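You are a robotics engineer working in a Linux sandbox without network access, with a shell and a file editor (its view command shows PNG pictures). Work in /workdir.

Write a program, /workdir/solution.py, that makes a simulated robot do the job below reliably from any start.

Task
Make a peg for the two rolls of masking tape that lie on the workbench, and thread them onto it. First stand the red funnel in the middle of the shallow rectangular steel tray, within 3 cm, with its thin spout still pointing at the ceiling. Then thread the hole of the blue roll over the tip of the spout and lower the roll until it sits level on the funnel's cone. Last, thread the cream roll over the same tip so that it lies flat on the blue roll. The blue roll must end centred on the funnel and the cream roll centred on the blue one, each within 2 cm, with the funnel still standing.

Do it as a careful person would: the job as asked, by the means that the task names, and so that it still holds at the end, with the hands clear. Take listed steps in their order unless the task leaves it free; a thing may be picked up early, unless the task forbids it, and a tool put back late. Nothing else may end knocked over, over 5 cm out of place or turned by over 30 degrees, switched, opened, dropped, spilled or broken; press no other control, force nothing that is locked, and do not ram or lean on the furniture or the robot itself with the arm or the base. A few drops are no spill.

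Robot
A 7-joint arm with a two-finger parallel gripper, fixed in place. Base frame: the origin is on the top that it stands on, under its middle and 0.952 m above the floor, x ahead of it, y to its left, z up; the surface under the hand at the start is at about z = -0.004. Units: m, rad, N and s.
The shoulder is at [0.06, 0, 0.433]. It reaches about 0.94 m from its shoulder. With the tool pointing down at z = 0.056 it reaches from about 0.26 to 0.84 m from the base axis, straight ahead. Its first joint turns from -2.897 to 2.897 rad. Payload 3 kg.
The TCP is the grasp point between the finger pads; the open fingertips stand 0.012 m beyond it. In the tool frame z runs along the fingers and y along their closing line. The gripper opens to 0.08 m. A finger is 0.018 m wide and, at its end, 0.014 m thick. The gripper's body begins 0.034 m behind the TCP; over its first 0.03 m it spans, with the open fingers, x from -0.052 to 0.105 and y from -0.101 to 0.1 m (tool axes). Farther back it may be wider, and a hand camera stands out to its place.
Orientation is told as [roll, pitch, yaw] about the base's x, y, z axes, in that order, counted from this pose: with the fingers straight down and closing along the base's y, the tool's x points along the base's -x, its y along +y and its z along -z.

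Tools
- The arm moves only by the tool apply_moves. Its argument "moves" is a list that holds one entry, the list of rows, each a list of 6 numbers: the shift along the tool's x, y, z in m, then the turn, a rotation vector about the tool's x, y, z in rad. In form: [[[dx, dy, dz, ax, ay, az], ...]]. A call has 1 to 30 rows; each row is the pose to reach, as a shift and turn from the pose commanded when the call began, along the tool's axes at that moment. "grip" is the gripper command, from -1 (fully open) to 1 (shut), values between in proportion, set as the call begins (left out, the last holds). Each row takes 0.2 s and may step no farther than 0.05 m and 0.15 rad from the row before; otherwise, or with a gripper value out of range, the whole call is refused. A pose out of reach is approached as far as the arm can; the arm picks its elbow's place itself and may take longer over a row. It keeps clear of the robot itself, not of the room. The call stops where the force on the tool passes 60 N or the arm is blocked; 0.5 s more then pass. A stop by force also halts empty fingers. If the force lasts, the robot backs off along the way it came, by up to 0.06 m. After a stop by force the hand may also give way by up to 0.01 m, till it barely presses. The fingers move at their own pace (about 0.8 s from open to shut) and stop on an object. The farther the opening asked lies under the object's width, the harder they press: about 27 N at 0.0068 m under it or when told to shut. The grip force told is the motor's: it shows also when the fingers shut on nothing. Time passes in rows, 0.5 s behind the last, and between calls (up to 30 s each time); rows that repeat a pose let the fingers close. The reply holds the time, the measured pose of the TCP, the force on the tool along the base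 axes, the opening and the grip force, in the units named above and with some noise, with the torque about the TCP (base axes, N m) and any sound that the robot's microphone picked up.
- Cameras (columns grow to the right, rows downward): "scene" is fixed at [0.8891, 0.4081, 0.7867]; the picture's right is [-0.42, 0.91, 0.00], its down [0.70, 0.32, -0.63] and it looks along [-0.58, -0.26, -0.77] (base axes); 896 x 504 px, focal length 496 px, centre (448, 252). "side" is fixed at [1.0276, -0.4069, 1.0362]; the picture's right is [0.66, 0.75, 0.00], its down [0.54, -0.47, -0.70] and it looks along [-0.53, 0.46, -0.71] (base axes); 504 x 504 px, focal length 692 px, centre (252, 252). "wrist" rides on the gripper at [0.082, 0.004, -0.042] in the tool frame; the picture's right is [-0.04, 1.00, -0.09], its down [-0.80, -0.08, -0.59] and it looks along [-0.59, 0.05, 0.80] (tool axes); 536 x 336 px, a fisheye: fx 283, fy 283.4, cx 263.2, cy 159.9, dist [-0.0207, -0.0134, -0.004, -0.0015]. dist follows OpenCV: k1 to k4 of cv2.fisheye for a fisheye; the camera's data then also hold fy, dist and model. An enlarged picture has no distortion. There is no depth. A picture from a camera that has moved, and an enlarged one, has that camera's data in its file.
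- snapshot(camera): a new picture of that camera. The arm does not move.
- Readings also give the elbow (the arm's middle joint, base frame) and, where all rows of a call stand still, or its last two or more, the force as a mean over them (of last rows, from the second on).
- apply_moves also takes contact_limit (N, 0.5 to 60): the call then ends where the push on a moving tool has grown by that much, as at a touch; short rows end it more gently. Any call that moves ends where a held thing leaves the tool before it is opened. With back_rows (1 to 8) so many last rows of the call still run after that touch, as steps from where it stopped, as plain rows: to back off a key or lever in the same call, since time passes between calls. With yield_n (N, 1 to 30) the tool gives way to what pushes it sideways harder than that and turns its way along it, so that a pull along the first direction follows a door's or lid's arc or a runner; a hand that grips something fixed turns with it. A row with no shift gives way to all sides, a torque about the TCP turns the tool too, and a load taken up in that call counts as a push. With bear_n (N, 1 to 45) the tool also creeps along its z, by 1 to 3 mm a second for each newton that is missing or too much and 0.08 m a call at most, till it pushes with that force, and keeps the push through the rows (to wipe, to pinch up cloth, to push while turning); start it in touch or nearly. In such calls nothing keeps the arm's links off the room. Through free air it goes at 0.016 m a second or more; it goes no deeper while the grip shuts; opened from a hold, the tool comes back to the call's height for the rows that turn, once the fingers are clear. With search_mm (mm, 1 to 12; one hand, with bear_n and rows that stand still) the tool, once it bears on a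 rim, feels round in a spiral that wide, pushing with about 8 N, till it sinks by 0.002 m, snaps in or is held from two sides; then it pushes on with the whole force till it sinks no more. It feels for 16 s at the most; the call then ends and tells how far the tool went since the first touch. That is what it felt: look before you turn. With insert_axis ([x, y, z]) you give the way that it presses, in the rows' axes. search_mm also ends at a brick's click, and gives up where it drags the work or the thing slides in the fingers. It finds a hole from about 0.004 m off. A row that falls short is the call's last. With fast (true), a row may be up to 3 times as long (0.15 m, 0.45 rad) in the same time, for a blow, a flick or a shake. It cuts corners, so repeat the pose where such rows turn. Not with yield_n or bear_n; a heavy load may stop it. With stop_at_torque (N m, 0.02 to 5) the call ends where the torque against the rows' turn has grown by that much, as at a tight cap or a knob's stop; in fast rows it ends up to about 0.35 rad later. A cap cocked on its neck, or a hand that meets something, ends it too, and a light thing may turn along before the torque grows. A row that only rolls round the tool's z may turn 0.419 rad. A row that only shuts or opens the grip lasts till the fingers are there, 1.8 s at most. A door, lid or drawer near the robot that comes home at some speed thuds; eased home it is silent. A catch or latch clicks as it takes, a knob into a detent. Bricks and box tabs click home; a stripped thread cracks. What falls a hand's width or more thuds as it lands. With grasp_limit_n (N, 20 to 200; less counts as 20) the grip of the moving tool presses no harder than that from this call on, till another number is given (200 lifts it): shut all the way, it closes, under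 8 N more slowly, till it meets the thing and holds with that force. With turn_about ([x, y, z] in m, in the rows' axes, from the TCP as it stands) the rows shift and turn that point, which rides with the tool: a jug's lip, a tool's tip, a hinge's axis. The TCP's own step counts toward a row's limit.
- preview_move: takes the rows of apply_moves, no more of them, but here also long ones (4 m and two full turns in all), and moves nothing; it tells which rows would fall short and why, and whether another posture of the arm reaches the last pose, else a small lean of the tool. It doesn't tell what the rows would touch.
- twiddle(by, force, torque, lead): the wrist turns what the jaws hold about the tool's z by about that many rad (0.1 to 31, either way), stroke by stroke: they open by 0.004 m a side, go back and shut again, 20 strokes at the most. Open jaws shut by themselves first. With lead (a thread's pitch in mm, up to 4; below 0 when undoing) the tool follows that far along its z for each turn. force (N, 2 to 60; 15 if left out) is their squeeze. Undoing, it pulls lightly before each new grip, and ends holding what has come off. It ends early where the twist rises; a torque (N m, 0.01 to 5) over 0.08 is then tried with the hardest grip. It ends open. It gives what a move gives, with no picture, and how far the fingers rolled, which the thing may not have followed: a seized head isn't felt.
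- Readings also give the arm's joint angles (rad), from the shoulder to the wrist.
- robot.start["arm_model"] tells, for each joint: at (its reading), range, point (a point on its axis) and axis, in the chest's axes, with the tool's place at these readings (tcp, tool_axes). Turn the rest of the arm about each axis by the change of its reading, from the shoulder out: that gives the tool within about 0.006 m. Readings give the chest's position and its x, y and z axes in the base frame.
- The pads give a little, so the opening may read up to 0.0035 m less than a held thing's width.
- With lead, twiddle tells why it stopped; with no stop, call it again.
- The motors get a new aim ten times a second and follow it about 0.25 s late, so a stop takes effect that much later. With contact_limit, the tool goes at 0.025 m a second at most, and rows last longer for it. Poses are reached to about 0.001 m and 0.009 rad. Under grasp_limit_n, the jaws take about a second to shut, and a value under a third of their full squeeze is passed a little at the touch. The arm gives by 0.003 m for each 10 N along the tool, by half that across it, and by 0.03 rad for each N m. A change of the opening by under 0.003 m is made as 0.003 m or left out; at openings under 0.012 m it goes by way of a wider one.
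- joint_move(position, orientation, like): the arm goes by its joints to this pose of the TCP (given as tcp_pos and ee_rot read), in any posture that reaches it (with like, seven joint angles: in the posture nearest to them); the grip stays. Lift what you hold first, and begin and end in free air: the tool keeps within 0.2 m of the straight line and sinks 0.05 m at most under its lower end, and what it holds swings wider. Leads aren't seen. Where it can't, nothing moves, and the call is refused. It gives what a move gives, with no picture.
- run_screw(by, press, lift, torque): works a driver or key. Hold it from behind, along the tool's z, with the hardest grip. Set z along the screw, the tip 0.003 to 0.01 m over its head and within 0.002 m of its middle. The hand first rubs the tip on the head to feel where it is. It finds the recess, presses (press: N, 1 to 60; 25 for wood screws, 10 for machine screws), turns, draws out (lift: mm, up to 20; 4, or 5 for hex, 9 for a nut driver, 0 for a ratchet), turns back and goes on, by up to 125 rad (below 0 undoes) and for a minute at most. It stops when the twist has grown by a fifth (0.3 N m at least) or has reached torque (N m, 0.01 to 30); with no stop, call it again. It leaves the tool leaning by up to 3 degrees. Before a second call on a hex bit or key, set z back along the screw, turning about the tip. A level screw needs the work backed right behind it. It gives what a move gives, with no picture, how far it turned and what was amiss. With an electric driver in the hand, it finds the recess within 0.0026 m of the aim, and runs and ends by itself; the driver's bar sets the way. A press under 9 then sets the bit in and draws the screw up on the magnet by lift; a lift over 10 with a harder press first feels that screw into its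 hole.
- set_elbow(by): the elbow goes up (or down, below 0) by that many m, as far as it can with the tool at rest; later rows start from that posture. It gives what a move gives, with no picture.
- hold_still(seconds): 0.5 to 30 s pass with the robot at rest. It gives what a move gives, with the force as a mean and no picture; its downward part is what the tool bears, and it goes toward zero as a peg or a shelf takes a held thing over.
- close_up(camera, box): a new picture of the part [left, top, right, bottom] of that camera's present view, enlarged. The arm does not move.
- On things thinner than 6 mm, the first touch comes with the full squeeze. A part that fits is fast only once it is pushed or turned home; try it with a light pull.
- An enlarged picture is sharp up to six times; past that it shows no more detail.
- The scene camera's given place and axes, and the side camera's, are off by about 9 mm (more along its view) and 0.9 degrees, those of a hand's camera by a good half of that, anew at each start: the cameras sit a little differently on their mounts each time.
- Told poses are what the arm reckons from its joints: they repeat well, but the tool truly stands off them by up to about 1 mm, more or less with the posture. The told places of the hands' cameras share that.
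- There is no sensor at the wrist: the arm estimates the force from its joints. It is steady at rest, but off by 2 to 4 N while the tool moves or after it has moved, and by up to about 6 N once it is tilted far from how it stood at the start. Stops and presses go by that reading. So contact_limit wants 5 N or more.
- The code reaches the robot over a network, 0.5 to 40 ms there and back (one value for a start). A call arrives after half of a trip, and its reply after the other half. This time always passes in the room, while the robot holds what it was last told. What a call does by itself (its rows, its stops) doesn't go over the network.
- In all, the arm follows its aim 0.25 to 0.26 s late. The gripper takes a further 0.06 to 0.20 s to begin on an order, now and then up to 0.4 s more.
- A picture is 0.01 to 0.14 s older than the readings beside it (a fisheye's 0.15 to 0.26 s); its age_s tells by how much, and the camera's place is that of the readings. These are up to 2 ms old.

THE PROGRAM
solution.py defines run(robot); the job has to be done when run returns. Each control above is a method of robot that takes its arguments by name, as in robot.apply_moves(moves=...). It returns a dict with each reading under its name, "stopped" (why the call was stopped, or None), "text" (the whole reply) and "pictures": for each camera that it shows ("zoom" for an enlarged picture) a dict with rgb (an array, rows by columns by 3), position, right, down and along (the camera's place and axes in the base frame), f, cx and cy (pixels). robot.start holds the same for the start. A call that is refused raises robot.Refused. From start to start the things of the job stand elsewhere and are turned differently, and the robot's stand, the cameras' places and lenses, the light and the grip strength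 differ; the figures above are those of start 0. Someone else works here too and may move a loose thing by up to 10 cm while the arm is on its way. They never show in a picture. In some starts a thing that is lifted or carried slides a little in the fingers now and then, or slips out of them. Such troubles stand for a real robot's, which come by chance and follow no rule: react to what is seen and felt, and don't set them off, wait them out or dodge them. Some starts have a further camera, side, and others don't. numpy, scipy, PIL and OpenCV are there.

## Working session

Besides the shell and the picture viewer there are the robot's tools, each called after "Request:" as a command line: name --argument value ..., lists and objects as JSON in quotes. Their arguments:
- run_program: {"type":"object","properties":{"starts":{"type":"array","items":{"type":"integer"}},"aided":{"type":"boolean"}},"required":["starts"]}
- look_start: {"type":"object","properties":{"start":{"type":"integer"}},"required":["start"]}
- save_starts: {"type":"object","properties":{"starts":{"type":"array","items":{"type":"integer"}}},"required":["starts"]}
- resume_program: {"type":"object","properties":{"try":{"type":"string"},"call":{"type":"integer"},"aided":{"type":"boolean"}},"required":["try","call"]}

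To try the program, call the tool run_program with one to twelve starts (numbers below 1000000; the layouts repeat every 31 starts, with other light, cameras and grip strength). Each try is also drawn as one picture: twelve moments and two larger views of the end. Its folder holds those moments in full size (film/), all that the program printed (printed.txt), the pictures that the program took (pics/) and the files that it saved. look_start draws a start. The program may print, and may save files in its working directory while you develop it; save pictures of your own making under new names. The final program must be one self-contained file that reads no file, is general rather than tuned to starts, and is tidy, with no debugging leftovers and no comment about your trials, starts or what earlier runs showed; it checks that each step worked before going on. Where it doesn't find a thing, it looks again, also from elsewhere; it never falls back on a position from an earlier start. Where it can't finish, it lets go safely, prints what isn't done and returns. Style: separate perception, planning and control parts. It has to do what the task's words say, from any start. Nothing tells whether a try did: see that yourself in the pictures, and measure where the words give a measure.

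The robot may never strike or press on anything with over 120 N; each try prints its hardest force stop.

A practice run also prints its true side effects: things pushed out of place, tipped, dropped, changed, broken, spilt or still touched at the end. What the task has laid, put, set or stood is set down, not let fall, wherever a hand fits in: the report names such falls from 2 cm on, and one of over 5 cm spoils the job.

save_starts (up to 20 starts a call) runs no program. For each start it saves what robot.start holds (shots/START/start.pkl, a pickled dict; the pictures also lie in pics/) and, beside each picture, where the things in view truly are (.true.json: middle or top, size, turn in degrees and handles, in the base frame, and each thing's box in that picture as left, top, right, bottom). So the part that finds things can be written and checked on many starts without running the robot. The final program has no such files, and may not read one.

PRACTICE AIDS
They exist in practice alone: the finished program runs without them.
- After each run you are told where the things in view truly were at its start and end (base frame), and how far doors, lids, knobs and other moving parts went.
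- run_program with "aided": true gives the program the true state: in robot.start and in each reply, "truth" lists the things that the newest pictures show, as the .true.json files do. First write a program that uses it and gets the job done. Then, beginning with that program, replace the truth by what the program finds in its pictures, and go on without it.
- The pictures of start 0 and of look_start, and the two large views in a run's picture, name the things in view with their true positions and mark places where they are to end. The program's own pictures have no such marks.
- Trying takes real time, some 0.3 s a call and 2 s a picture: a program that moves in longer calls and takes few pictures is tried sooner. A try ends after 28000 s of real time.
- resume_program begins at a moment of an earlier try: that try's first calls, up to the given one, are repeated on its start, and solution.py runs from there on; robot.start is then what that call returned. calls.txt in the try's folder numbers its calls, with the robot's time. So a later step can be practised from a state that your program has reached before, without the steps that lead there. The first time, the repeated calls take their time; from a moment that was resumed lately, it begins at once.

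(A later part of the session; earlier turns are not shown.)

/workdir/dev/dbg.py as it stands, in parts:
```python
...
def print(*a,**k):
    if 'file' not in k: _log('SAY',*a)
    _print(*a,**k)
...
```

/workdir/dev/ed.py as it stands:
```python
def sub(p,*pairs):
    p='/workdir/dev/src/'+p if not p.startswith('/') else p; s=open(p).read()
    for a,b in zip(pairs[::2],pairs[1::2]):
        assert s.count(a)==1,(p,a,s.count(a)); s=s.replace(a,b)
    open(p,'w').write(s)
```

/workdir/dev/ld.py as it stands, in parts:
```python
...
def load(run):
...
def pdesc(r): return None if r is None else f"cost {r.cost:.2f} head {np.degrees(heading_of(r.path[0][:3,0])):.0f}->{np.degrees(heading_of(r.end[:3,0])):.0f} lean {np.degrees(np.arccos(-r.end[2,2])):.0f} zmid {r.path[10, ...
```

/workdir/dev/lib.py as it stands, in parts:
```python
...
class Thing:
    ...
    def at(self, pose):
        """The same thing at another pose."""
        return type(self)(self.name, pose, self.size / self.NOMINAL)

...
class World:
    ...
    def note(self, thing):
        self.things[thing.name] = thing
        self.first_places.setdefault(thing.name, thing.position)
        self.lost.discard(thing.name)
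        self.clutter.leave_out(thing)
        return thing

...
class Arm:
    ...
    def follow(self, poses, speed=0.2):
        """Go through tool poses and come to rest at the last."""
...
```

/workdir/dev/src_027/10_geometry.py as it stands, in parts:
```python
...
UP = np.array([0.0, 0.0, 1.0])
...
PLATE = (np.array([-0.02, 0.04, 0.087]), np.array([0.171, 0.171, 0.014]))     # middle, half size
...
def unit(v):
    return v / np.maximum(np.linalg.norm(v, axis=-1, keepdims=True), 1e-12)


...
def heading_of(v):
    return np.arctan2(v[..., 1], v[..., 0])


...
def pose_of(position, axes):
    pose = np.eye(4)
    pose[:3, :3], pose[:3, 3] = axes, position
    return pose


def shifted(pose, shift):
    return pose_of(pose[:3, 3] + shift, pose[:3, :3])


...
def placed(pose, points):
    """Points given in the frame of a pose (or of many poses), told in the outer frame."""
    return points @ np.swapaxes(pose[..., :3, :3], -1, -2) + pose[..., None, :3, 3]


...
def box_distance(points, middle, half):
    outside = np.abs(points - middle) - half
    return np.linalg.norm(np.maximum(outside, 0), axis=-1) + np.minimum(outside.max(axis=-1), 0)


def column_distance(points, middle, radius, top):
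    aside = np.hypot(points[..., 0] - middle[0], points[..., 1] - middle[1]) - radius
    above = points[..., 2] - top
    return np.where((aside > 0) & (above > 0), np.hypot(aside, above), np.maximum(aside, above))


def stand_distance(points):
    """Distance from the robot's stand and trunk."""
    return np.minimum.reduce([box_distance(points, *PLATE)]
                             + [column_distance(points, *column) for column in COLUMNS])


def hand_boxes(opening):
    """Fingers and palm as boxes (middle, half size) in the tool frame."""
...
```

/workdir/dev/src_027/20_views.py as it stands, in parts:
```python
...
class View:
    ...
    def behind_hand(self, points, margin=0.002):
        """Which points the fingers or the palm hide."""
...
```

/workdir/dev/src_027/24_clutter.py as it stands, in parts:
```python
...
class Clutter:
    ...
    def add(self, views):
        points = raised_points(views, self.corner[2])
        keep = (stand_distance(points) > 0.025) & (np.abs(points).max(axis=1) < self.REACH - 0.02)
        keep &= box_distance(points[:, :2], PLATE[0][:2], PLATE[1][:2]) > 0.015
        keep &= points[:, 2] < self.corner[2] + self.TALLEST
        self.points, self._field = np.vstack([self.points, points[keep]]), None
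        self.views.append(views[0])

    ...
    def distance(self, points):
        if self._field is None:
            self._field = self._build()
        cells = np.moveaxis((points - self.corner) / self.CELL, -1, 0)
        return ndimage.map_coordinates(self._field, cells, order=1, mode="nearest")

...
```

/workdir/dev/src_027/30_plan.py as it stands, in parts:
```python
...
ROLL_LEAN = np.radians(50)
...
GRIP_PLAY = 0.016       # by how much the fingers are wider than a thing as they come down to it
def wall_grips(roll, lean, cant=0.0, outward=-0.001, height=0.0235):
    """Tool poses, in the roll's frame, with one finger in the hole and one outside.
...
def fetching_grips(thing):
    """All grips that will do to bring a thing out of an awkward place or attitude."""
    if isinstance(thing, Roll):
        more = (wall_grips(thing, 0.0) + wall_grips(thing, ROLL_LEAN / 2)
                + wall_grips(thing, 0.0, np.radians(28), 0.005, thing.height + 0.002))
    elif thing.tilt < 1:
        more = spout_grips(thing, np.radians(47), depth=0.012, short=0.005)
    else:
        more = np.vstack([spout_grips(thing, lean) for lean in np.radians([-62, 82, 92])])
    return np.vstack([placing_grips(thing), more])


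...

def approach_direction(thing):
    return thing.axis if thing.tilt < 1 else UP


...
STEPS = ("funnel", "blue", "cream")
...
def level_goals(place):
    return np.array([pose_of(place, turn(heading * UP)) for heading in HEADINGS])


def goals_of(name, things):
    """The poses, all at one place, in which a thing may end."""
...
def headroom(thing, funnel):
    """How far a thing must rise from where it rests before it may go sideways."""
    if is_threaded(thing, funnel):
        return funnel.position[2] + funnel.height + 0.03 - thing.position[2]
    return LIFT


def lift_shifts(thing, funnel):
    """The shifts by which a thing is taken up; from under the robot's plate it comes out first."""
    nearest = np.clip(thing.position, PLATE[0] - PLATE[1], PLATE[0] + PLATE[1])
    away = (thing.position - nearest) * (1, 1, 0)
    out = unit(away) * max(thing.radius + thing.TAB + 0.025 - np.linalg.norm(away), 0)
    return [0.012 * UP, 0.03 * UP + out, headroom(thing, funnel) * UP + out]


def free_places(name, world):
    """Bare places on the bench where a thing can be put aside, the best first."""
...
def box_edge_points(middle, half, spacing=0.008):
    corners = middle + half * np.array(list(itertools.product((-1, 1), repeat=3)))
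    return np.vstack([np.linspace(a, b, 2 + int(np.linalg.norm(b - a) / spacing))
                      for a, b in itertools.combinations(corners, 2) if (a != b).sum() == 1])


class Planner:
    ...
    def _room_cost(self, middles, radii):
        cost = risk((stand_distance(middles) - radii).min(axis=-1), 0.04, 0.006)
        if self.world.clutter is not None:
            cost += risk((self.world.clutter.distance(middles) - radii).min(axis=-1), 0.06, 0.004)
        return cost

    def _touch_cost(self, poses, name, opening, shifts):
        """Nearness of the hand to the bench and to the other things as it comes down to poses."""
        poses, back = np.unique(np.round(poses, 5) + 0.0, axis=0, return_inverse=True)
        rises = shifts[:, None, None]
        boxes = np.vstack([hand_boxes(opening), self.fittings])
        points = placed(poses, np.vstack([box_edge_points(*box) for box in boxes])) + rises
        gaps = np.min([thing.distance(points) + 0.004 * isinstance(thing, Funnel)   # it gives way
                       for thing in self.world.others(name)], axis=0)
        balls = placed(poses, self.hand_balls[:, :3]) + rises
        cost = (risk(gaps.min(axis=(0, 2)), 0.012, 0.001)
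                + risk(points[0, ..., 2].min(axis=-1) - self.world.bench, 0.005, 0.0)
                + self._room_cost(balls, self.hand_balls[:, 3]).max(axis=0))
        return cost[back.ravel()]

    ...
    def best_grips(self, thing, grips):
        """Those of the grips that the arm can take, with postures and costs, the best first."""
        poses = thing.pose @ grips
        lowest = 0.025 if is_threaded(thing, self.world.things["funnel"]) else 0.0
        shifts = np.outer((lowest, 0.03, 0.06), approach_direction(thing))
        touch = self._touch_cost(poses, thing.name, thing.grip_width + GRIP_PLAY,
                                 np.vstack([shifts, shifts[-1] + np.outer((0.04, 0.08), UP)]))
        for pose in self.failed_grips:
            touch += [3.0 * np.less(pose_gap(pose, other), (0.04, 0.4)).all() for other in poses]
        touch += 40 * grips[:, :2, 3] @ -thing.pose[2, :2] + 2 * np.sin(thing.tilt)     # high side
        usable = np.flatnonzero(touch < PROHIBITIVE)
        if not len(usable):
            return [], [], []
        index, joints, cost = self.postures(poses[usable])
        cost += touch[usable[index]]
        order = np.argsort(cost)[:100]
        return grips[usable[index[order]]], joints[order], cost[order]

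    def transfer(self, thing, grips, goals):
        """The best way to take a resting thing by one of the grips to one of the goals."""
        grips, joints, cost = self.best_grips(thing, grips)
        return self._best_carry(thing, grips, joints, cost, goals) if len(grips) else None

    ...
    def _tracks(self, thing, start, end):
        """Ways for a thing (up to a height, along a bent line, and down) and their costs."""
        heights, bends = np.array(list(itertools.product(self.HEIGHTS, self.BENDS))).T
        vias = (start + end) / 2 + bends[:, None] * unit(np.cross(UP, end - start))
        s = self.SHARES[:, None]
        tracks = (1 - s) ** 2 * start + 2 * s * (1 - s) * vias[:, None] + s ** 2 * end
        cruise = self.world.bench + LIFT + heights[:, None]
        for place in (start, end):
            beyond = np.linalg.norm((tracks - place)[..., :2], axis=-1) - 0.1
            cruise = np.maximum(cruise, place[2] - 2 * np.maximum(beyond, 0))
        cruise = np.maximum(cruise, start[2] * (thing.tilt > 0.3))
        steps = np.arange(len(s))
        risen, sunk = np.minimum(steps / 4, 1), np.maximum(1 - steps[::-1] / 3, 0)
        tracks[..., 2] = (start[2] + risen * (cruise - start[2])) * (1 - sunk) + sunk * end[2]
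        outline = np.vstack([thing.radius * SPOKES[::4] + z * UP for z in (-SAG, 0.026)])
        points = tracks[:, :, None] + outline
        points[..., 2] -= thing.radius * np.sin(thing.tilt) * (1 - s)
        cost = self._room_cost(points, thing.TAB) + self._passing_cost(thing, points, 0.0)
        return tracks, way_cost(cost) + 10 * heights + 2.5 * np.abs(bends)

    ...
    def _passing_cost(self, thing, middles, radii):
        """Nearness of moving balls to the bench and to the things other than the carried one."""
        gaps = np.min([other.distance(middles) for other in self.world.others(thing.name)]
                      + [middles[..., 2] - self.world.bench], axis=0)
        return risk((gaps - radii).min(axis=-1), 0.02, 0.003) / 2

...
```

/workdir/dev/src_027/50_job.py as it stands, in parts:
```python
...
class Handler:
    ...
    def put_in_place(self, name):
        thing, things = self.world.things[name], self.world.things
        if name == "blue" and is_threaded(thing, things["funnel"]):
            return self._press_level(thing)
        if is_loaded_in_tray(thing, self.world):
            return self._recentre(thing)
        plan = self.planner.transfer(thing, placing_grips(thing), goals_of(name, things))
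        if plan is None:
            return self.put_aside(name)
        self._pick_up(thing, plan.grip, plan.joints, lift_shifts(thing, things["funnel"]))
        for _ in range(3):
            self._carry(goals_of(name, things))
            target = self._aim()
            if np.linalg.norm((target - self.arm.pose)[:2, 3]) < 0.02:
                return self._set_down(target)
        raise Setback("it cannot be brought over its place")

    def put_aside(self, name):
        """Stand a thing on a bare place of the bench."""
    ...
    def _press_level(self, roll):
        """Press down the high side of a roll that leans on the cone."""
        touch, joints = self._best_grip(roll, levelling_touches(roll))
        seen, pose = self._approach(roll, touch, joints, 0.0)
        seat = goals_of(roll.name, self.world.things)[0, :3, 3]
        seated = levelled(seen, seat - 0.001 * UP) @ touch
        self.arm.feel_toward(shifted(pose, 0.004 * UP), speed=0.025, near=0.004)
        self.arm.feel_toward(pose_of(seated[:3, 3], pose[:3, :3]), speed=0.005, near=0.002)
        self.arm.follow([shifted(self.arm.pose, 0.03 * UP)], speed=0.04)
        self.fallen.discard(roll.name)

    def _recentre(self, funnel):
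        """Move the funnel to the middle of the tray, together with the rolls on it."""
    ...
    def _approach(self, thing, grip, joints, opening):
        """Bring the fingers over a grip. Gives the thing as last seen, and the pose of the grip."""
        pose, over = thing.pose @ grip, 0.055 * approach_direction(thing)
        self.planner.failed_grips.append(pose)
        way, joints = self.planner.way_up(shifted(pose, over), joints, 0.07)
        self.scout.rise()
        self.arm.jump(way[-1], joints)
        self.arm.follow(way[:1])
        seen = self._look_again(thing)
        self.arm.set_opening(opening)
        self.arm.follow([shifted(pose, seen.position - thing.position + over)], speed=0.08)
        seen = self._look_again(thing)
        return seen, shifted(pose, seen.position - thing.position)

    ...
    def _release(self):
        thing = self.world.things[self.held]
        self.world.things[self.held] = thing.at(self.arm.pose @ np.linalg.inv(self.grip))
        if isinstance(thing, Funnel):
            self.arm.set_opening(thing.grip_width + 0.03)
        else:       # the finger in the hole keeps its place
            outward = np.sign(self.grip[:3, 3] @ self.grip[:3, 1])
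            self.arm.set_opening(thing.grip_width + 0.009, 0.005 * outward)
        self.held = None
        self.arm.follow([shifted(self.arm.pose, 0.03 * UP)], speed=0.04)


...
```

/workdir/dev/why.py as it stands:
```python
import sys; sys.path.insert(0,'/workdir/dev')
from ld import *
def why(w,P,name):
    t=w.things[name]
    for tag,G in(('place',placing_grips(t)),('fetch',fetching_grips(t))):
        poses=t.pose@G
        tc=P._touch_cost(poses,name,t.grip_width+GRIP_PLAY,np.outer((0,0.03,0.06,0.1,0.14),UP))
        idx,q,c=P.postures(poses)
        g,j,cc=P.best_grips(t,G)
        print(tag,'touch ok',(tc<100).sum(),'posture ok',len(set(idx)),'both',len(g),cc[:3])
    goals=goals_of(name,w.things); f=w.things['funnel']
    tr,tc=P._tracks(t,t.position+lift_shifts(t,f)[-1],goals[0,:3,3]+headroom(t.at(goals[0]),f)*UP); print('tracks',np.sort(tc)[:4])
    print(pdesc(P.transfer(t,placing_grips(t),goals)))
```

```bash
cd /workdir && cat dev/src/20_views.py dev/src/23_fit.py
```

```text
# ======================================================================================
# Perception: pictures
# ======================================================================================

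def redness(rgb):
    return (rgb[..., 0] - rgb[..., 1]) / (rgb[..., 0] + rgb[..., 1] + 25)


def blueness(rgb):
    return (rgb[..., 2] - rgb[..., 0]) / (rgb[..., 2] + rgb[..., 0] + 25)


def lightness(rgb):
    return np.log(np.minimum(rgb[..., 0], rgb[..., 1]) + 12)


def balanced(rgb):
    """A picture without its colour cast, which the brightest greyish parts tell."""
    colours = rgb[::4, ::4].reshape(-1, 3)
    greys = colours[(np.abs(redness(colours)) < 0.18) & (np.abs(blueness(colours)) < 0.27)
                    & (colours.max(axis=1) < 250)]
    if len(greys) < 100:
        return rgb
    white = np.median(greys[greys[:, 1] >= np.percentile(greys[:, 1], 85)], axis=0) + 5
    return rgb * (white.mean() / white)


def blur(image, sigma):
    return cv2.GaussianBlur(image.astype(np.float32), (0, 0), sigma)


def sample(image, pixels):
    """Bilinear samples of an image at an array of (column, row) places."""
    flat = pixels.reshape(-1, 2).astype(np.float32)
    padded = np.resize(flat, (-(-len(flat) // 512), 512, 2))
    values = cv2.remap(image, padded, None, cv2.INTER_LINEAR, borderMode=cv2.BORDER_REPLICATE)
    values = values.reshape((-1,) + image.shape[2:])[:len(flat)]
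    return values.reshape(pixels.shape[:-1] + image.shape[2:])


class View:
    """A picture with its camera.

    A view from the hand also has the tool's pose, the opening, and the mount: the shift and
    turn, in the camera's own axes, by which the camera truly stands off its told place.
    """

    WIDEST = 1.0        # the fisheye's picture goes black beyond this angle

    def __init__(self, picture, tool=None, opening=0.0, mount=None):
        self.rgb = balanced(np.asarray(picture["rgb"], np.float32))
        self.told = pose_of(picture["position"], np.column_stack(
            [picture["right"], picture["down"], picture["along"]]))
        self.focal = np.array([picture["f"], picture.get("fy", picture["f"])])
        self.centre = np.array([picture["cx"], picture["cy"]]) - 0.5
        self.bend = picture["dist"] if picture.get("model") == "fisheye" else None
        self.tool, self.opening = tool, opening
        self.remount(np.zeros(6) if mount is None else mount)

    def remount(self, mount):
        pose = self.told @ pose_of(mount[:3], turn(mount[3:]))
        self.position, self.axes = pose[:3, 3], pose[:3, :3]

    def _stretch(self, angle):
        square = angle * angle
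        return 1 + square * np.polyval(self.bend[::-1], square)

    def project(self, points):
        """The pixels of points, and which of them lie in the picture."""
        local = (points - self.position) @ self.axes
        off = np.maximum(np.hypot(local[..., 0], local[..., 1]), 1e-9)
        angle = np.minimum(np.arctan2(off, local[..., 2]), 1.4)
        radius = np.tan(angle) if self.bend is None else angle * self._stretch(angle)
        pixels = self.centre + self.focal * local[..., :2] * (radius / off)[..., None]
        rows, columns = self.rgb.shape[:2]
        inside = ((angle < self.WIDEST) & (pixels[..., 0] > 1) & (pixels[..., 0] < columns - 2)
                  & (pixels[..., 1] > 1) & (pixels[..., 1] < rows - 2))
        return pixels, inside

    def rays(self, pixels):
        flat = (pixels - self.centre) / self.focal
        radius = np.linalg.norm(flat, axis=-1, keepdims=True)
        angle = np.arctan(radius)
        if self.bend is not None:
            for _ in range(8):
                angle = np.minimum(radius / self._stretch(angle), 1.4)
        return np.concatenate([unit(flat) * np.sin(angle), np.cos(angle)], -1) @ self.axes.T

    def behind_hand(self, points, margin=0.002):
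        """Which points the fingers or the palm hide."""
        hidden = np.zeros(points.shape[:-1], bool)
        if self.tool is not None:
            eye = (self.position - self.tool[:3, 3]) @ self.tool[:3, :3]
            inverse = 1 / ((points - self.position) @ self.tool[:3, :3] + 1e-12)
            for middle, half in hand_boxes(self.opening):
                mid, spread = (middle - eye) * inverse, (half + margin) * np.abs(inverse)
                enter, leave = (mid - spread).max(-1), (mid + spread).min(-1)
                hidden |= (enter < leave) & (enter < 1) & (leave > 0)
        return hidden

    def colours(self, points, margin=0.006):
        """The colours seen toward points, and for which of them the view is open."""
        pixels, shown = self.project(points)
        shown[shown] = ~self.behind_hand(points[shown], margin)
        return sample(self.rgb, pixels), shown


# ======================================================================================
# Perception: fitting the shapes to edges
# ======================================================================================

SIGHT_STEPS = np.arange(0.003, 0.17, 0.004)[:, None]


@dataclass
class Slack:
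    """How far a fit may move a thing, as standard deviations.

    Shift and turn count in the axes of a frame and about its origin; by default these are the
    base's axes at the thing's foot. Scale is a share of all sizes together, stretch of each.
    """
    shift: tuple = (0.03, 0.03, 0.0)
    turn: tuple = (0.0, 0.0, 0.0)
    scale: float = 0.0
    stretch: float = 0.0
    frame: np.ndarray = None


def unhidden(points, view, others):
    """Which points none of the other things hide."""
    lines = points[:, None] + unit(view.position - points)[:, None] * SIGHT_STEPS
    clear = np.ones(len(points), bool)
    for other in others:
        clear &= other.distance(lines).min(axis=1) > 0.001
    return clear


def colour_share(thing, views, others):
    """The share of the thing's visible face that has the right colour in the views."""
    points, right = placed(thing.pose, thing.face()), [True]
    for view in views:
        colours, shown = view.colours(points)
        right.extend(thing.has_colour(colours)[shown & unhidden(points, view, others)])
    return np.mean(right)


def open_edges(thing, view, others):
    """The thing's edge rows, and which of them the view should show."""
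    rows = thing.edges(thing.local(view.position), thing.size)
    points = placed(thing.pose, rows[:, 0])
    keep = (rows[:, 4, 0] > 0) & view.project(points)[1]
    keep[keep] = ~view.behind_hand(points[keep], 0.003)
    beside = placed(thing.pose, rows[keep, 0] + 0.002 * rows[keep, 2])
    others = [other for other in others if other.name != thing.name]
    clear = unhidden(beside, view, others)
    for other in others:
        clear &= other.distance(points[keep] + 0.005 * UP) > 0.002
    if isinstance(thing, Funnel):
        line = unit(view.position - beside)[:, None] * np.vstack([SIGHT_STEPS, -SIGHT_STEPS])
        clear &= thing.distance(beside[:, None] + line).min(axis=1) > 0     # red on red is no edge
    keep[keep] = clear
    return rows, keep


def find_edges(thing, view, rows, span):
    """Search across each edge point. Gives normals, offsets in pixels, and which were found."""
    points = placed(thing.pose, rows[:, 0])
    pixels = view.project(points)[0]
    along, outward = (view.project(points + 1e-4 * rows[:, k] @ thing.pose[:3, :3].T)[0] - pixels
                      for k in (1, 2))
    along = unit(along)
    normals = along[:, ::-1] * (1, -1)
    normals *= np.sign((normals * outward).sum(axis=1))[:, None]
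    per_metre = view.focal[0] / np.median(np.linalg.norm(points - view.position, axis=1))
    reach = max(2.5, span * per_metre)
    gap = max(3, round(0.006 * per_metre)) if thing.RIDGE else 2
    steps = 0.5 * np.arange(-round(2 * reach) - gap - 1, round(2 * reach) + gap + 2)
    across = pixels[:, None] + steps[:, None] * normals[:, None]
    colours = np.mean([sample(view.rgb, across + k * along[:, None]) for k in (-1, 0, 1)], axis=0)
    cue = (colours * rows[:, None, 3]).sum(axis=-1)
    before, here, after = cue[:, :-2 * gap], cue[:, gap:-gap], cue[:, 2 * gap:]
    response = here - np.maximum(before, after) if thing.RIDGE else before - after
    contrast = (response / (colours[:, gap:-gap].max(axis=-1) + 30))[:, 1:-1]
    left, middle, right = response[:, :-2], response[:, 1:-1], response[:, 2:]
    steps = steps[gap + 1:-gap - 1]
    peaks = (middle >= left) & (middle > right) & (contrast > 0.06)
    # Highlights inside the tray outshine its rim, which is told by being the outermost line.
    strength = (np.clip(contrast, 0, 0.15) * np.exp(steps / reach) if thing.RIDGE
                else np.maximum(contrast, 0))
    merit = peaks * np.sqrt(strength) * np.exp(-0.7 * (steps / reach) ** 2)
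    best = np.arange(len(rows)), merit.argmax(axis=1)
    bulge = np.maximum(2 * middle[best] - left[best] - right[best], 1e-6)
    offsets = steps[best[1]] + 0.25 * np.clip((right[best] - left[best]) / bulge, -1, 1)
    return normals, offsets, merit[best] > 0, reach


class EdgeFit:
    """Least squares that lays the edges of things on the edges in the views.

    With calibrate, the camera's mount and the height of the bench are found as well.
    Unknowns are kept in units of their slack, so that the prior is the identity.
    """

    SPANS = (0.014, 0.010, 0.007, 0.004, 0.003, 0.002, 0.002)
    MOUNT_SLACK = np.array([0.006] * 3 + [0.012] * 3)
    BENCH_SLACK = 0.015
    VIEW_SLACK = 0.0004
    PIXEL_NOISE = 0.7

    def __init__(self, things, slacks, views, others=(), calibrate=False):
        self.first, self.things, self.slacks = list(things), list(things), slacks
        self.views, self.others, self.calibrate = views, list(others), calibrate
        counts = [7 + len(thing.size) for thing in things] + [3] * len(views) + [6, 1]
        blocks = np.split(np.arange(sum(counts)), np.cumsum(counts)[:-1])
        self.thing_blocks, self.view_blocks = blocks[:len(things)], blocks[len(things):-2]
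        self.mount_block, self.bench_block = blocks[-2:]
        self.unknowns = np.zeros(sum(counts))
        self.agreeing = np.zeros((len(things), len(views)))
        self.expected = np.zeros_like(self.agreeing)

    mount = property(lambda self: self.unknowns[self.mount_block] * self.MOUNT_SLACK)

    @property
    def quality(self):
        """For each thing, the share of its visible edges that lie on edges in the pictures."""
        return self.agreeing.sum(axis=1) / np.maximum(self.expected.sum(axis=1), 25)

    def solve(self, spans=SPANS):
        for span in spans:
            normal, pull = np.eye(len(self.unknowns)), -self.unknowns
            for t, v in np.ndindex(self.agreeing.shape):
                self._add_edges(t, v, span, normal, pull)
            self.unknowns = self.unknowns + np.linalg.solve(normal, pull)
            self.things = [self._moved(t) for t in range(len(self.things))]
            if self.calibrate:
                for view in self.views:
                    view.remount(self.mount)
        return self

    def _frame(self, t):
        frame = self.slacks[t].frame
        return pose_of(self.first[t].position, np.eye(3)) if frame is None else frame

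    def _growth(self, t):
        """The change of a thing's sizes for each of its size unknowns."""
        size, slack = self.first[t].size, self.slacks[t]
        return np.vstack([slack.scale * size, slack.stretch * np.diag(size)])

    def _moved(self, t):
        values, slack, frame = self.unknowns[self.thing_blocks[t]], self.slacks[t], self._frame(t)
        change = pose_of(values[:3] * slack.shift, turn(values[3:6] * slack.turn))
        pose = frame @ change @ np.linalg.inv(frame) @ self.first[t].pose
        rise = self.unknowns[self.bench_block] * self.BENCH_SLACK
        thing = self.first[t].at(shifted(pose, rise * UP))
        thing.size = thing.size + values[6:] @ self._growth(t)
        return thing

    def _add_edges(self, t, v, span, normal, pull):
        view, slack, frame = self.views[v], self.slacks[t], self._frame(t)
        stray = self.unknowns[self.view_blocks[v]] * self.VIEW_SLACK
        thing = self.things[t].at(shifted(self.things[t].pose, stray))
        rows, keep = open_edges(thing, view, self.things + self.others)
        self.expected[t, v], self.agreeing[t, v] = keep.sum(), 0
        if keep.sum() < 8:
            return
        normals, offsets, found, reach = find_edges(thing, view, rows[keep], span)
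        self.agreeing[t, v] = (found & (np.abs(offsets) < max(1.0, reach / 3))).sum()

        points = placed(thing.pose, rows[keep, 0])
        here, nudged = (view.project(points[:, None] + step * np.eye(3))[0] for step in (0, 1e-5))
        slope = ((nudged - here) * normals[:, None]).sum(axis=-1) / 1e-5
        eye, own_slope = thing.local(view.position), slope @ thing.pose[:3, :3]
        by_size = [((thing.edges(eye, thing.size + step) - rows)[keep, 0] * own_slope).sum(axis=1)
                   / 1e-5 for step in 1e-5 * np.eye(len(thing.size))]
        by_mount = -np.hstack([slope @ view.axes,
                               np.cross(points - view.position, slope) @ view.axes])
        jacobian = np.hstack([
            slope @ frame[:3, :3] * slack.shift,
            np.cross(points - frame[:3, 3], slope) @ frame[:3, :3] * slack.turn,
            np.column_stack(by_size) @ self._growth(t).T,
            slope * self.VIEW_SLACK,
            by_mount * self.MOUNT_SLACK * self.calibrate,
            slope[:, 2:] * self.BENCH_SLACK * self.calibrate])
        weights = found / (1 + (offsets / (0.5 * reach)) ** 2) ** 2 / self.PIXEL_NOISE ** 2
        index = np.r_[self.thing_blocks[t], self.view_blocks[v], self.mount_block, self.bench_block]
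        normal[np.ix_(index, index)] += jacobian.T @ (jacobian * weights[:, None])
        pull[index] += jacobian.T @ (weights * offsets)
```

```bash
cd /workdir && grep -n "behind_hand\|approach_direction\|_touch_cost" dev/src/* dev/*.py | grep -v "lib.py\|solution_" ; cat > /tmp/e.py <<'E'
import sys; sys.path.insert(0,'dev')
from ed import sub
sub('10_geometry.py','''def column_distance(''','''def box_hides(eye, sights, middle, half):
    """Which of the lines of sight from an eye pass through a box."""
    inverse = 1 / (sights + 1e-12)
    mid, spread = (middle - eye) * inverse, half * np.abs(inverse)
    enter, leave = (mid - spread).max(axis=-1), (mid + spread).min(axis=-1)
    return (enter < leave) & (enter < 1) & (leave > 0)


def plate_gap(points):
    """Distance from the robot's plate as seen from above."""
    return box_distance(points[..., :2], PLATE[0][:2], PLATE[1][:2])


def column_distance(''')
sub('24_clutter.py','''        keep &= box_distance(points[:, :2], PLATE[0][:2], PLATE[1][:2]) > 0.015
        keep &= points[:, 2] < self.corner[2] + self.TALLEST
''','''        keep &= (plate_gap(points) > 0.015) & (points[:, 2] < self.corner[2] + self.TALLEST)
''')
sub('20_views.py','''    def behind_hand(self, points, margin=0.002):
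        """Which points the fingers or the palm hide."""
        hidden = np.zeros(points.shape[:-1], bool)
        if self.tool is not None:
            eye = (self.position - self.tool[:3, 3]) @ self.tool[:3, :3]
            inverse = 1 / ((points - self.position) @ self.tool[:3, :3] + 1e-12)
            for middle, half in hand_boxes(self.opening):
                mid, spread = (middle - eye) * inverse, (half + margin) * np.abs(inverse)
                enter, leave = (mid - spread).max(-1), (mid + spread).min(-1)
                hidden |= (enter < leave) & (enter < 1) & (leave > 0)
        return hidden
''','''    def behind_robot(self, points, margin):
        """Which points the robot's plate, the fingers or the palm hide."""
        sights = points - self.position
        hidden = box_hides(self.position, sights, *PLATE)
        if self.tool is not None:
            eye = (self.position - self.tool[:3, 3]) @ self.tool[:3, :3]
            sights = sights @ self.tool[:3, :3]
            for middle, half in hand_boxes(self.opening):
                hidden |= box_hides(eye, sights, middle, half + margin)
        return hidden
''','~self.behind_hand(','~self.behind_robot(')
sub('23_fit.py','behind_hand','behind_robot')
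sub('30_plan.py','''                + wall_grips(thing, 0.0, np.radians(28), 0.005, thing.height + 0.002))
''','''                + wall_grips(thing, np.radians(60), height=thing.height)
                + wall_grips(thing, 0.0, np.radians(28), 0.005, thing.height + 0.002))
''','''def approach_direction(thing):
    return thing.axis if thing.tilt < 1 else UP
''','''def is_under_plate(thing):
    return plate_gap(thing.position) < thing.radius


def approach_direction(thing, poses):
    """The side from which the tool comes to its poses at a thing."""
    if is_under_plate(thing):
        return -poses[..., :3, 2]
    return thing.axis if thing.tilt < 1 else UP
''','''    nearest = np.clip(thing.position, PLATE[0] - PLATE[1], PLATE[0] + PLATE[1])
    away = (thing.position - nearest) * (1, 1, 0)
    out = unit(away) * max(thing.radius + thing.TAB + 0.025 - np.linalg.norm(away), 0)
    return [0.012 * UP, 0.03 * UP + out, headroom(thing, funnel) * UP + out]
''','''    gap = plate_gap(thing.position)
    away = unit(plate_gap(thing.position + 0.001 * np.eye(3)) - gap)
    out = away * max(thing.radius + thing.TAB + 0.025 - gap, 0)
    return [0.012 * UP + out / 4, 0.03 * UP + out, headroom(thing, funnel) * UP + out]
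''','''        poses, back = np.unique(np.round(poses, 5) + 0.0, axis=0, return_inverse=True)
        rises = shifts[:, None, None]
''','''        poses, first, back = np.unique(np.round(poses, 5) + 0.0, True, True, axis=0)
        rises = np.array([np.broadcast_to(shift, (len(back), 3))[first, None] for shift in shifts])
''','''        shifts = np.outer((lowest, 0.03, 0.06), approach_direction(thing))
        touch = self._touch_cost(poses, thing.name, thing.grip_width + GRIP_PLAY,
                                 np.vstack([shifts, shifts[-1] + np.outer((0.04, 0.08), UP)]))
''','''        shifts = [back * approach_direction(thing, poses) + rise * UP
                  for back, rise in ((lowest, 0), (0.03, 0), (0.06, 0), (0.06, 0.04), (0.06, 0.08))]
        touch = self._touch_cost(poses, thing.name, thing.grip_width + GRIP_PLAY, shifts)
''','''        cost = self._room_cost(points, thing.TAB) + self._passing_cost(thing, points, 0.0)
''','''        # A thing that stands tight against something needs its full margin only once it is away.
        margins = np.minimum(self.world.clutter.distance(points[0, 0]).min() - 0.008
                             + 0.3 * np.hypot(*(tracks - start).T[:2]).T[..., None], thing.TAB)
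        cost = self._room_cost(points, margins) + self._passing_cost(thing, points, 0.0)
''')
sub('50_job.py','''        pose, over = thing.pose @ grip, 0.055 * approach_direction(thing)
''','''        pose = thing.pose @ grip
        over = 0.055 * approach_direction(thing, pose)
''','''        thing = self.world.things[self.held]
        self.world.things[self.held] = thing.at(self.arm.pose @ np.linalg.inv(self.grip))
''','''        thing = self.world.things[self.held].at(self.arm.pose @ np.linalg.inv(self.grip))
        self.world.things[self.held] = thing
''','''        self.arm.follow([shifted(self.arm.pose, 0.03 * UP)], speed=0.04)


# ====''','''        away = -0.055 * self.arm.pose[:3, 2] if is_under_plate(thing) else 0.03 * UP
        self.arm.follow([shifted(self.arm.pose, away)], speed=0.04)


# ====''')
E
python3 /tmp/e.py && dev/build.sh && cat > /tmp/b.py <<'E'
import sys; sys.path.insert(0,'dev')
from why import *
def aside(w,P,name):
    t=w.things[name]
    for place in itertools.islice(free_places(name,w),4):
        t0=time.time(); r=P.transfer(t,fetching_grips(t),level_goals(place)); print(' aside',place,pdesc(r),f'{time.time()-t0:.1f}s')
        if r: return r
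if __name__=='__main__':
  d,V,w,P=load('027_start25'); why(w,P,'funnel')
  d,V,w,P=load('027_start26'); t=w.things['funnel']; w.note(t.at(pose_of((0.0753,0.8659,w.bench),t.pose[:3,:3]))); why(w,P,'funnel'); aside(w,P,'funnel')
  d,V,w,P=load('027_start20')
  for n in STEPS[:2]: w.things[n]=w.things[n].at(goals_of(n,w.things)[0])
  for x in (0.2,0.18,0.148,0.13,0.115):
    t=w.things['cream']; t=w.things['cream']=t.at(pose_of((x,0.138,w.bench),t.pose[:3,:3])); print('x',x); why(w,P,'cream'); r=aside(w,P,'cream')
  # own clearance along slanted approach
  for G in (wall_grips(t,ROLL_LEAN),wall_grips(t,np.radians(60),height=t.height),wall_grips(t,ROLL_LEAN/2),wall_grips(t, 0.0, np.radians(28), 0.005, t.height + 0.002)):
    pts=np.vstack([box_edge_points(*b,0.001) for b in hand_boxes(t.grip_width+GRIP_PLAY)]); p=t.pose@G[0]
    print([round(1000*t.distance(placed(p,pts-b*UP)).min(),1) for b in (0,0.005,0.01,0.02,0.03,0.05)])
E
python3 /tmp/b.py
```

```text
dev/src/20_views.py:89:    def behind_hand(self, points, margin=0.002):
dev/src/20_views.py:104:        shown[shown] = ~self.behind_hand(points[shown], margin)
dev/src/23_fit.py:45:    keep[keep] = ~view.behind_hand(points[keep], 0.003)
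dev/src/30_plan.py:69:def approach_direction(thing):
dev/src/30_plan.py:267:    def _touch_cost(self, poses, name, opening, shifts):
dev/src/30_plan.py:328:        shifts = np.outer((lowest, 0.03, 0.06), approach_direction(thing))
dev/src/30_plan.py:329:        touch = self._touch_cost(poses, thing.name, thing.grip_width + GRIP_PLAY,
dev/src/30_plan.py:361:        end_cost += self._touch_cost(ends.reshape(-1, 4, 4), thing.name, thing.grip_width,
dev/src/50_job.py:182:        pose, over = thing.pose @ grip, 0.055 * approach_direction(thing)
dev/why.py:7:        tc=P._touch_cost(poses,name,t.grip_width+GRIP_PLAY,np.outer((0,0.03,0.06,0.1,0.14),UP))
place touch ok 94 posture ok 64 both 100 [0.001 0.002 0.004]
fetch touch ok 118 posture ok 78 both 100 [0.001 0.002 0.003]
tracks [2.537 2.6   2.67  2.678]
cost 2.58 head 130->94 lean 45 zmid 0.17 q [0.5 1.2 0.  1.  0.8 1.2 0.9]
place touch ok 35 posture ok 13 both 55 [0.992 1.029 1.031]
fetch touch ok 44 posture ok 20 both 88 [0.265 0.266 0.306]
tracks [2.588 2.806 2.888 3.028]
cost 4.25 head 72->-69 lean 45 zmid 0.14 q [ 1.6  1.5 -0.2  0.8 -0.6  0.2 -2.2]
 aside [ 0.165  0.741 -0.006] cost 3.38 head 72->60 lean 47 zmid 0.17 q [ 1.7  1.4 -0.3  0.9 -0.7  0.1 -2.1] 0.3s
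x 0.2
place touch ok 12 posture ok 16 both 100 [0.006 0.008 0.012]
fetch touch ok 51 posture ok 58 both 100 [0.006 0.008 0.012]
tracks [0.519 0.767 0.781 0.817]
cost 0.70 head -150->180 lean 50 zmid 0.07 q [ 0.6  0.7 -0.1  2.6  0.1  0.7 -0.1]
 aside [ 0.239  0.31  -0.006] cost 0.77 head 150->150 lean 50 zmid 0.07 q [ 0.5  0.7 -0.   2.5  1.1  0.8 -0.2] 0.5s
x 0.18
place touch ok 8 posture ok 10 both 67 [1.061 1.068 1.085]
fetch touch ok 32 posture ok 41 both 100 [0.181 0.183 0.188]
tracks [0.519 0.767 0.781 0.817]
cost 1.75 head -150->180 lean 50 zmid 0.07 q [ 0.6  0.7 -0.   2.6  0.1  0.7 -0.1]
 aside [ 0.239  0.31  -0.006] cost 0.94 head -150->-150 lean 60 zmid 0.07 q [ 0.6  0.8 -0.1  2.5  0.1  0.9 -0.1] 0.6s
x 0.148
place touch ok 0 posture ok 1 both 6 [5.919 5.931 5.94 ]
fetch touch ok 0 posture ok 11 both 73 [3.733 3.733 3.745]
tracks [0.519 0.767 0.781 0.817]
cost 6.61 head -150->180 lean 50 zmid 0.07 q [ 0.7  0.7 -0.   2.7  0.2  0.6 -0.1]
 aside [ 0.239  0.31  -0.006] cost 4.50 head 150->150 lean 60 zmid 0.07 q [ 0.5  0.8 -0.   2.6  1.2  1.  -0.3] 0.5s
x 0.13
place touch ok 0 posture ok 0 both 0 []
fetch touch ok 0 posture ok 6 both 39 [5.29  5.293 5.296]
tracks [0.519 0.767 0.781 0.817]
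None
 aside [ 0.239  0.31  -0.006] cost 6.05 head -165->-165 lean 60 zmid 0.07 q [ 0.5  0.8  0.   2.6  0.3  0.8 -0.1] 0.5s
x 0.115
place touch ok 0 posture ok 0 both 0 []
fetch touch ok 0 posture ok 2 both 13 [6.17  6.171 6.183]
tracks [0.519 0.767 0.781 0.817]
None
 aside [ 0.239  0.31  -0.006] cost 6.93 head 165->165 lean 60 zmid 0.07 q [ 0.7  0.8 -0.   2.6  1.1  0.9 -0.3] 0.4s
[np.float64(5.7), np.float64(4.4), np.float64(2.6), np.float64(2.5), np.float64(2.8), np.float64(15.2)]
[np.float64(1.4), np.float64(3.7), np.float64(2.0), np.float64(1.5), np.float64(1.5), np.float64(11.2)]
[np.float64(6.6), np.float64(6.3), np.float64(6.3), np.float64(6.3), np.float64(11.0), np.float64(28.3)]
[np.float64(4.6), np.float64(5.1), np.float64(8.5), np.float64(14.7), np.float64(21.7), np.float64(39.7)]
```

```bash
cd /workdir && cat > /tmp/c.py <<'E'
exec(open('/tmp/a.py').read().split('for x in(')[0])
Q=pts(0.034)
F=np.vstack([box_edge_points(*b,0.001) for b in hand_boxes(t.grip_width+GRIP_PLAY)])
F0=np.vstack([box_edge_points(*b,0.001) for b in hand_boxes(t.grip_width)[[2,4]]])
for x in(0.148,0.13):
  t=t.at(pose_of((x,0.139,w.bench),np.eye(3))); print('x',x)
  for lean,h in((50,.0235),(58,.026),(60,.026)):
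    G=np.array(wall_grips(t,np.radians(lean),height=h))
    for p in t.pose@G:
        hd=round(np.degrees(heading_of(p[:3,0])))
        if hd not in(150,165) or p[0,3]<x: continue
        for k in (0,0.15,0.3):
            dr=unit(-p[:3,2]+k*UP); b=np.arange(0,0.06,0.003)[:,None,None]
            print(lean,hd,k,'plate',(1000*stand_distance(placed(p,Q)+b*dr).min(1)).round()[::2],'own',(1000*t.distance(placed(p,F)+b*dr).min(1)).round(1)[::3], 'closed',round(1000*t.distance(placed(p,F0)).min(),1))
        sh=lift_shifts(t,w.things['funnel']); path=np.vstack([np.linspace(a,b,6) for a,b in zip([0*UP]+sh,sh)])
        print('   lift',(1000*stand_distance(placed(p,Q)+path[:,None]).min(1)).round())
E
python3 /tmp/c.py
```

```text
[[-2.862 -1.728 -2.862  0.105 -2.862 -0.576 -3.648]
 [ 2.862  1.728  2.862  3.037  2.862  3.124  2.077]] [ 0.089 -0.004 -0.043] [ 0.148  0.138 -0.006] [0.058 0.039 0.026]
x 0.148
50 150 0 plate [ 4.  4.  4.  5.  5.  5.  9. 13. 17. 21.] own [ 5.7  2.8  2.5  2.5  6.2 12.  17.8] closed 1.4
50 150 0.15 plate [ 4.  4.  3.  3.  3.  3.  7. 10. 14. 18.] own [ 5.7  3.3  3.9  4.6  8.9 15.4 21.9] closed 1.4
50 150 0.3 plate [ 4.  3.  2.  2.  1.  1.  5.  8. 11. 15.] own [ 5.7  3.8  5.   6.2 11.1 18.  25. ] closed 1.4
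   lift [ 4.  6.  7.  8.  9. 10. 10. 20. 32. 45. 58. 71. 71. 71. 71. 71. 71. 72.]
50 165 0 plate [ 6. 11. 15. 16. 18. 22. 27. 31. 35. 37.] own [ 5.7  2.8  2.5  2.5  6.2 12.  17.8] closed 1.4
50 165 0.15 plate [ 6. 11. 14. 14. 16. 20. 24. 28. 31. 32.] own [ 5.7  3.3  3.9  4.6  8.9 15.4 21.9] closed 1.4
50 165 0.3 plate [ 6. 12. 13. 12. 15. 18. 22. 25. 27. 27.] own [ 5.7  3.8  5.   6.2 11.1 18.  25. ] closed 1.4
   lift [ 6. 10. 13. 17. 20. 23. 23. 31. 38. 48. 59. 70. 70. 74. 77. 77. 76. 76.]
58 150 0 plate [10. 10. 10. 10. 10. 12. 16. 20. 25. 29.] own [ 2.9  2.5  2.2  2.1  5.2 10.  14.8] closed 0.9
58 150 0.15 plate [10. 10.  9.  8.  8. 10. 14. 18. 22. 26.] own [ 2.9  3.1  3.8  4.6  8.7 14.3 19.9] closed 0.9
58 150 0.3 plate [10.  9.  8.  7.  5.  8. 12. 16. 19. 23.] own [ 2.9  3.7  5.2  6.7 11.4 17.6 23.9] closed 0.9
   lift [10. 11. 11. 12. 12. 14. 14. 24. 37. 50. 63. 76. 76. 76. 76. 76. 76. 76.]
58 165 0 plate [14. 18. 20. 22. 26. 30. 34. 39. 40. 42.] own [ 2.9  2.5  2.2  2.1  5.2 10.  14.8] closed 0.9
58 165 0.15 plate [14. 19. 19. 20. 23. 28. 32. 34. 34. 36.] own [ 2.9  3.1  3.8  4.6  8.7 14.3 19.9] closed 0.9
58 165 0.3 plate [14. 18. 18. 19. 22. 26. 30. 30. 30. 31.] own [ 2.9  3.7  5.2  6.7 11.4 17.6 23.9] closed 0.9
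   lift [14. 17. 20. 22. 24. 28. 28. 40. 50. 58. 68. 79. 79. 78. 77. 77. 76. 76.]
60 150 0 plate [12. 12. 12. 12. 12. 14. 18. 22. 27. 31.] own [ 1.6  2.4  1.6  1.6  4.4  8.9 13.4] closed 0.4
60 150 0.15 plate [12. 11. 11. 10. 10. 12. 16. 20. 24. 28.] own [ 1.6  2.9  3.4  4.3  8.  13.4 18.8] closed 0.4
60 150 0.3 plate [12. 11. 10.  9.  7. 10. 13. 17. 21. 25.] own [ 1.6  3.4  4.8  6.4 10.8 16.9 23. ] closed 0.4
   lift [12. 13. 13. 13. 14. 15. 15. 26. 38. 51. 64. 77. 77. 77. 77. 77. 77. 77.]
60 165 0 plate [15. 20. 22. 24. 28. 32. 36. 40. 41. 43.] own [ 1.6  2.4  1.6  1.6  4.4  8.9 13.4] closed 0.4
60 165 0.15 plate [15. 20. 20. 22. 25. 29. 34. 35. 36. 37.] own [ 1.6  2.9  3.4  4.3  8.  13.4 18.8] closed 0.4
60 165 0.3 plate [15. 20. 19. 21. 23. 27. 31. 30. 31. 32.] own [ 1.6  3.4  4.8  6.4 10.8 16.9 23. ] closed 0.4
   lift [15. 19. 22. 23. 26. 29. 29. 41. 50. 58. 68. 79. 79. 78. 77. 77. 77. 77.]
x 0.13
50 150 0 plate [-5. -5. -4. -4. -4. -4. -5. -5. -1.  3.] own [ 5.7  2.8  2.5  2.5  6.2 12.  17.8] closed 1.4
50 150 0.15 plate [-5. -5. -5. -5. -6. -6. -7. -8. -4. -0.] own [ 5.7  3.3  3.9  4.6  8.9 15.4 21.9] closed 1.4
50 150 0.3 plate [ -5.  -5.  -6.  -6.  -7.  -8.  -9. -10.  -7.  -3.] own [ 5.7  3.8  5.   6.2 11.1 18.  25. ] closed 1.4
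   lift [-5. -3. -1. -0.  1.  2.  2. 10. 24. 40. 56. 71. 71. 71. 71. 71. 71. 72.]
50 165 0 plate [ 4.  4.  4.  4.  4.  4.  9. 13. 17. 22.] own [ 5.7  2.8  2.5  2.5  6.2 12.  17.8] closed 1.4
50 165 0.15 plate [ 4.  3.  3.  3.  3.  2.  6. 10. 14. 18.] own [ 5.7  3.3  3.9  4.6  8.9 15.4 21.9] closed 1.4
50 165 0.3 plate [ 4.  3.  2.  2.  1.  0.  4.  7. 11. 14.] own [ 5.7  3.8  5.   6.2 11.1 18.  25. ] closed 1.4
   lift [ 4.  5.  7.  8. 10. 11. 11. 24. 36. 45. 57. 70. 70. 74. 77. 77. 76. 76.]
58 150 0 plate [ 0. -0. -0.  0.  0.  1.  1.  2.  7. 11.] own [ 2.9  2.5  2.2  2.1  5.2 10.  14.8] closed 0.9
58 150 0.15 plate [ 0. -1. -1. -2. -2. -2. -3. -0.  4.  8.] own [ 2.9  3.1  3.8  4.6  8.7 14.3 19.9] closed 0.9
58 150 0.3 plate [ 0. -1. -2. -3. -4. -4. -5. -2.  1.  5.] own [ 2.9  3.7  5.2  6.7 11.4 17.6 23.9] closed 0.9
   lift [ 0.  1.  2.  3.  4.  5.  5. 14. 29. 44. 60. 76. 76. 76. 76. 76. 76. 76.]
58 165 0 plate [ 9. 10. 10. 10. 10. 12. 16. 21. 26. 29.] own [ 2.9  2.5  2.2  2.1  5.2 10.  14.8] closed 0.9
58 165 0.15 plate [ 9.  9.  9.  8.  7. 10. 14. 19. 22. 22.] own [ 2.9  3.1  3.8  4.6  8.7 14.3 19.9] closed 0.9
58 165 0.3 plate [ 9.  9.  7.  6.  5.  8. 12. 16. 18. 17.] own [ 2.9  3.7  5.2  6.7 11.4 17.6 23.9] closed 0.9
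   lift [ 9. 11. 11. 12. 13. 15. 15. 29. 44. 54. 66. 79. 79. 78. 77. 77. 76. 76.]
60 150 0 plate [ 2.  2.  2.  2.  2.  2.  3.  4.  9. 13.] own [ 1.6  2.4  1.6  1.6  4.4  8.9 13.4] closed 0.4
60 150 0.15 plate [ 2.  1.  1.  0. -0. -1. -1.  2.  6. 10.] own [ 1.6  2.9  3.4  4.3  8.  13.4 18.8] closed 0.4
60 150 0.3 plate [ 2.  1. -0. -1. -2. -3. -4. -1.  3.  7.] own [ 1.6  3.4  4.8  6.4 10.8 16.9 23. ] closed 0.4
   lift [ 2.  3.  4.  5.  6.  6.  6. 15. 30. 46. 61. 77. 77. 77. 77. 77. 77. 77.]
60 165 0 plate [ 8. 12. 12. 12. 12. 14. 18. 23. 28. 30.] own [ 1.6  2.4  1.6  1.6  4.4  8.9 13.4] closed 0.4
60 165 0.15 plate [ 8. 11. 11. 10.  9. 12. 16. 20. 24. 24.] own [ 1.6  2.9  3.4  4.3  8.  13.4 18.8] closed 0.4
60 165 0.3 plate [ 8. 11.  9.  8.  7.  9. 14. 18. 20. 18.] own [ 1.6  3.4  4.8  6.4 10.8 16.9 23. ] closed 0.4
   lift [ 8. 11. 13. 14. 14. 17. 17. 30. 44. 54. 66. 79. 79. 78. 77. 77. 77. 77.]
```

```bash
cd /workdir && cat > /tmp/e.py <<'E'
import sys; sys.path.insert(0,'dev')
from ed import sub
sub('30_plan.py','''        return -poses[..., :3, 2]
''','''        return unit(0.1 * UP - poses[..., :3, 2])
''')
sub('50_job.py','''        if plan is None:
            return self.put_aside(name)
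''','''        if plan is None or is_under_plate(thing):
            return self.put_aside(name)
''')
E
python3 /tmp/e.py && dev/build.sh
```

```text
(no output)
```

Request:
run_program --starts '[20,26]' --aided true

```text
start 20: the program ran to its end; ended at 298 s after 233 calls; force stops 0; side effects: none; picture: runs/029_start20/film.png
truly, at the start (base frame, m): funnel middle [0.637, 0.522, 0.058], turned -65.0 degrees; drip tray top [0.497, 0.378, -0.002], turned 54.0 degrees; masking tape middle [0.238, 0.311, 0.006], turned 32.0 degrees; masking tape middle [0.148, 0.139, 0.006], turned -59.0 degrees; steel drip tray middle [0.497, 0.378, 0.003], turned 54.0 degrees
truly, at the end (base frame, m): funnel middle [0.494, 0.371, 0.062], turned -120.0 degrees; drip tray top [0.497, 0.378, -0.002], turned 54.0 degrees; masking tape middle [0.499, 0.38, 0.045], turned 34.0 degrees; masking tape middle [0.497, 0.378, 0.071], turned -60.0 degrees; steel drip tray middle [0.497, 0.378, 0.003], turned 54.0 degrees
truly, parts that move: oil can trigger turns from 0 (shut) to 12 (open) degrees: -0 at the start, -0 to -0 on the way, -0 at the end; pump outlet turns from 0 (shut) to 4 (open) degrees: -0 at the start, -0 to -0 on the way, -0 at the end
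Done: both rolls are on the funnel.

start 26: the program ran to its end; ended at 240 s after 199 calls; force stops 0; side effects: none; picture: runs/029_start26/film.png
truly, at the start (base frame, m): funnel middle [0.161, 0.81, 0.058], turned -34.0 degrees; drip tray top [0.202, 0.517, -0.003], turned -6.0 degrees; masking tape middle [0.28, 0.272, 0.006], turned 156.0 degrees; masking tape middle [0.297, 0.078, 0.006], turned -22.0 degrees; yellow oil can middle [-0.244, 0.383, 0.024], turned -157.0 degrees; yellow spout middle [-0.168, 0.376, -0.002], turned 61.0 degrees; jointing paste tube middle [-0.175, 0.493, 0.006], turned 78.0 degrees; oil can trigger middle [-0.306, 0.413, 0.047], turned to -0.0 degrees (shut 0.0, open 12.0); black pump head middle [-0.273, 0.398, 0.019], turned -157.0 degrees; metal bottle cap middle [-0.203, 0.278, 0.001], turned 97.0 degrees; red screwdriver middle [-0.229, 0.466, -0.001], turned -83.0 degrees; oily rag middle [-0.253, 0.466, -0.005], its own corners [[-0.097, 0.349, -0.007], [-0.118, 0.666, -0.007], [-0.467, 0.498, -0.007], [-0.31, 0.248, -0.006]], 100% lying open; pump outlet middle [-0.336, 0.426, 0.028], turned to -0.0 degrees (shut 0.0, open 4.0); cotton bud middle [-0.314, 0.328, -0.003], turned 24.0 degrees
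truly, at the end (base frame, m): funnel middle [0.209, 0.508, 0.063], turned -19.0 degrees; drip tray top [0.202, 0.517, -0.003], turned -6.0 degrees; masking tape middle [0.199, 0.512, 0.044], turned 161.0 degrees; masking tape middle [0.202, 0.51, 0.07], turned -22.0 degrees; steel drip tray middle [0.202, 0.517, 0.002], turned -6.0 degrees
truly, parts that move: oil can trigger turns from 0 (shut) to 12 (open) degrees: -0 at the start, -0 to -0 on the way, -0 at the end; pump outlet turns from 0 (shut) to 4 (open) degrees: -0 at the start, -0 to -0 on the way, -0 at the end
Done: both rolls are on the funnel.
```

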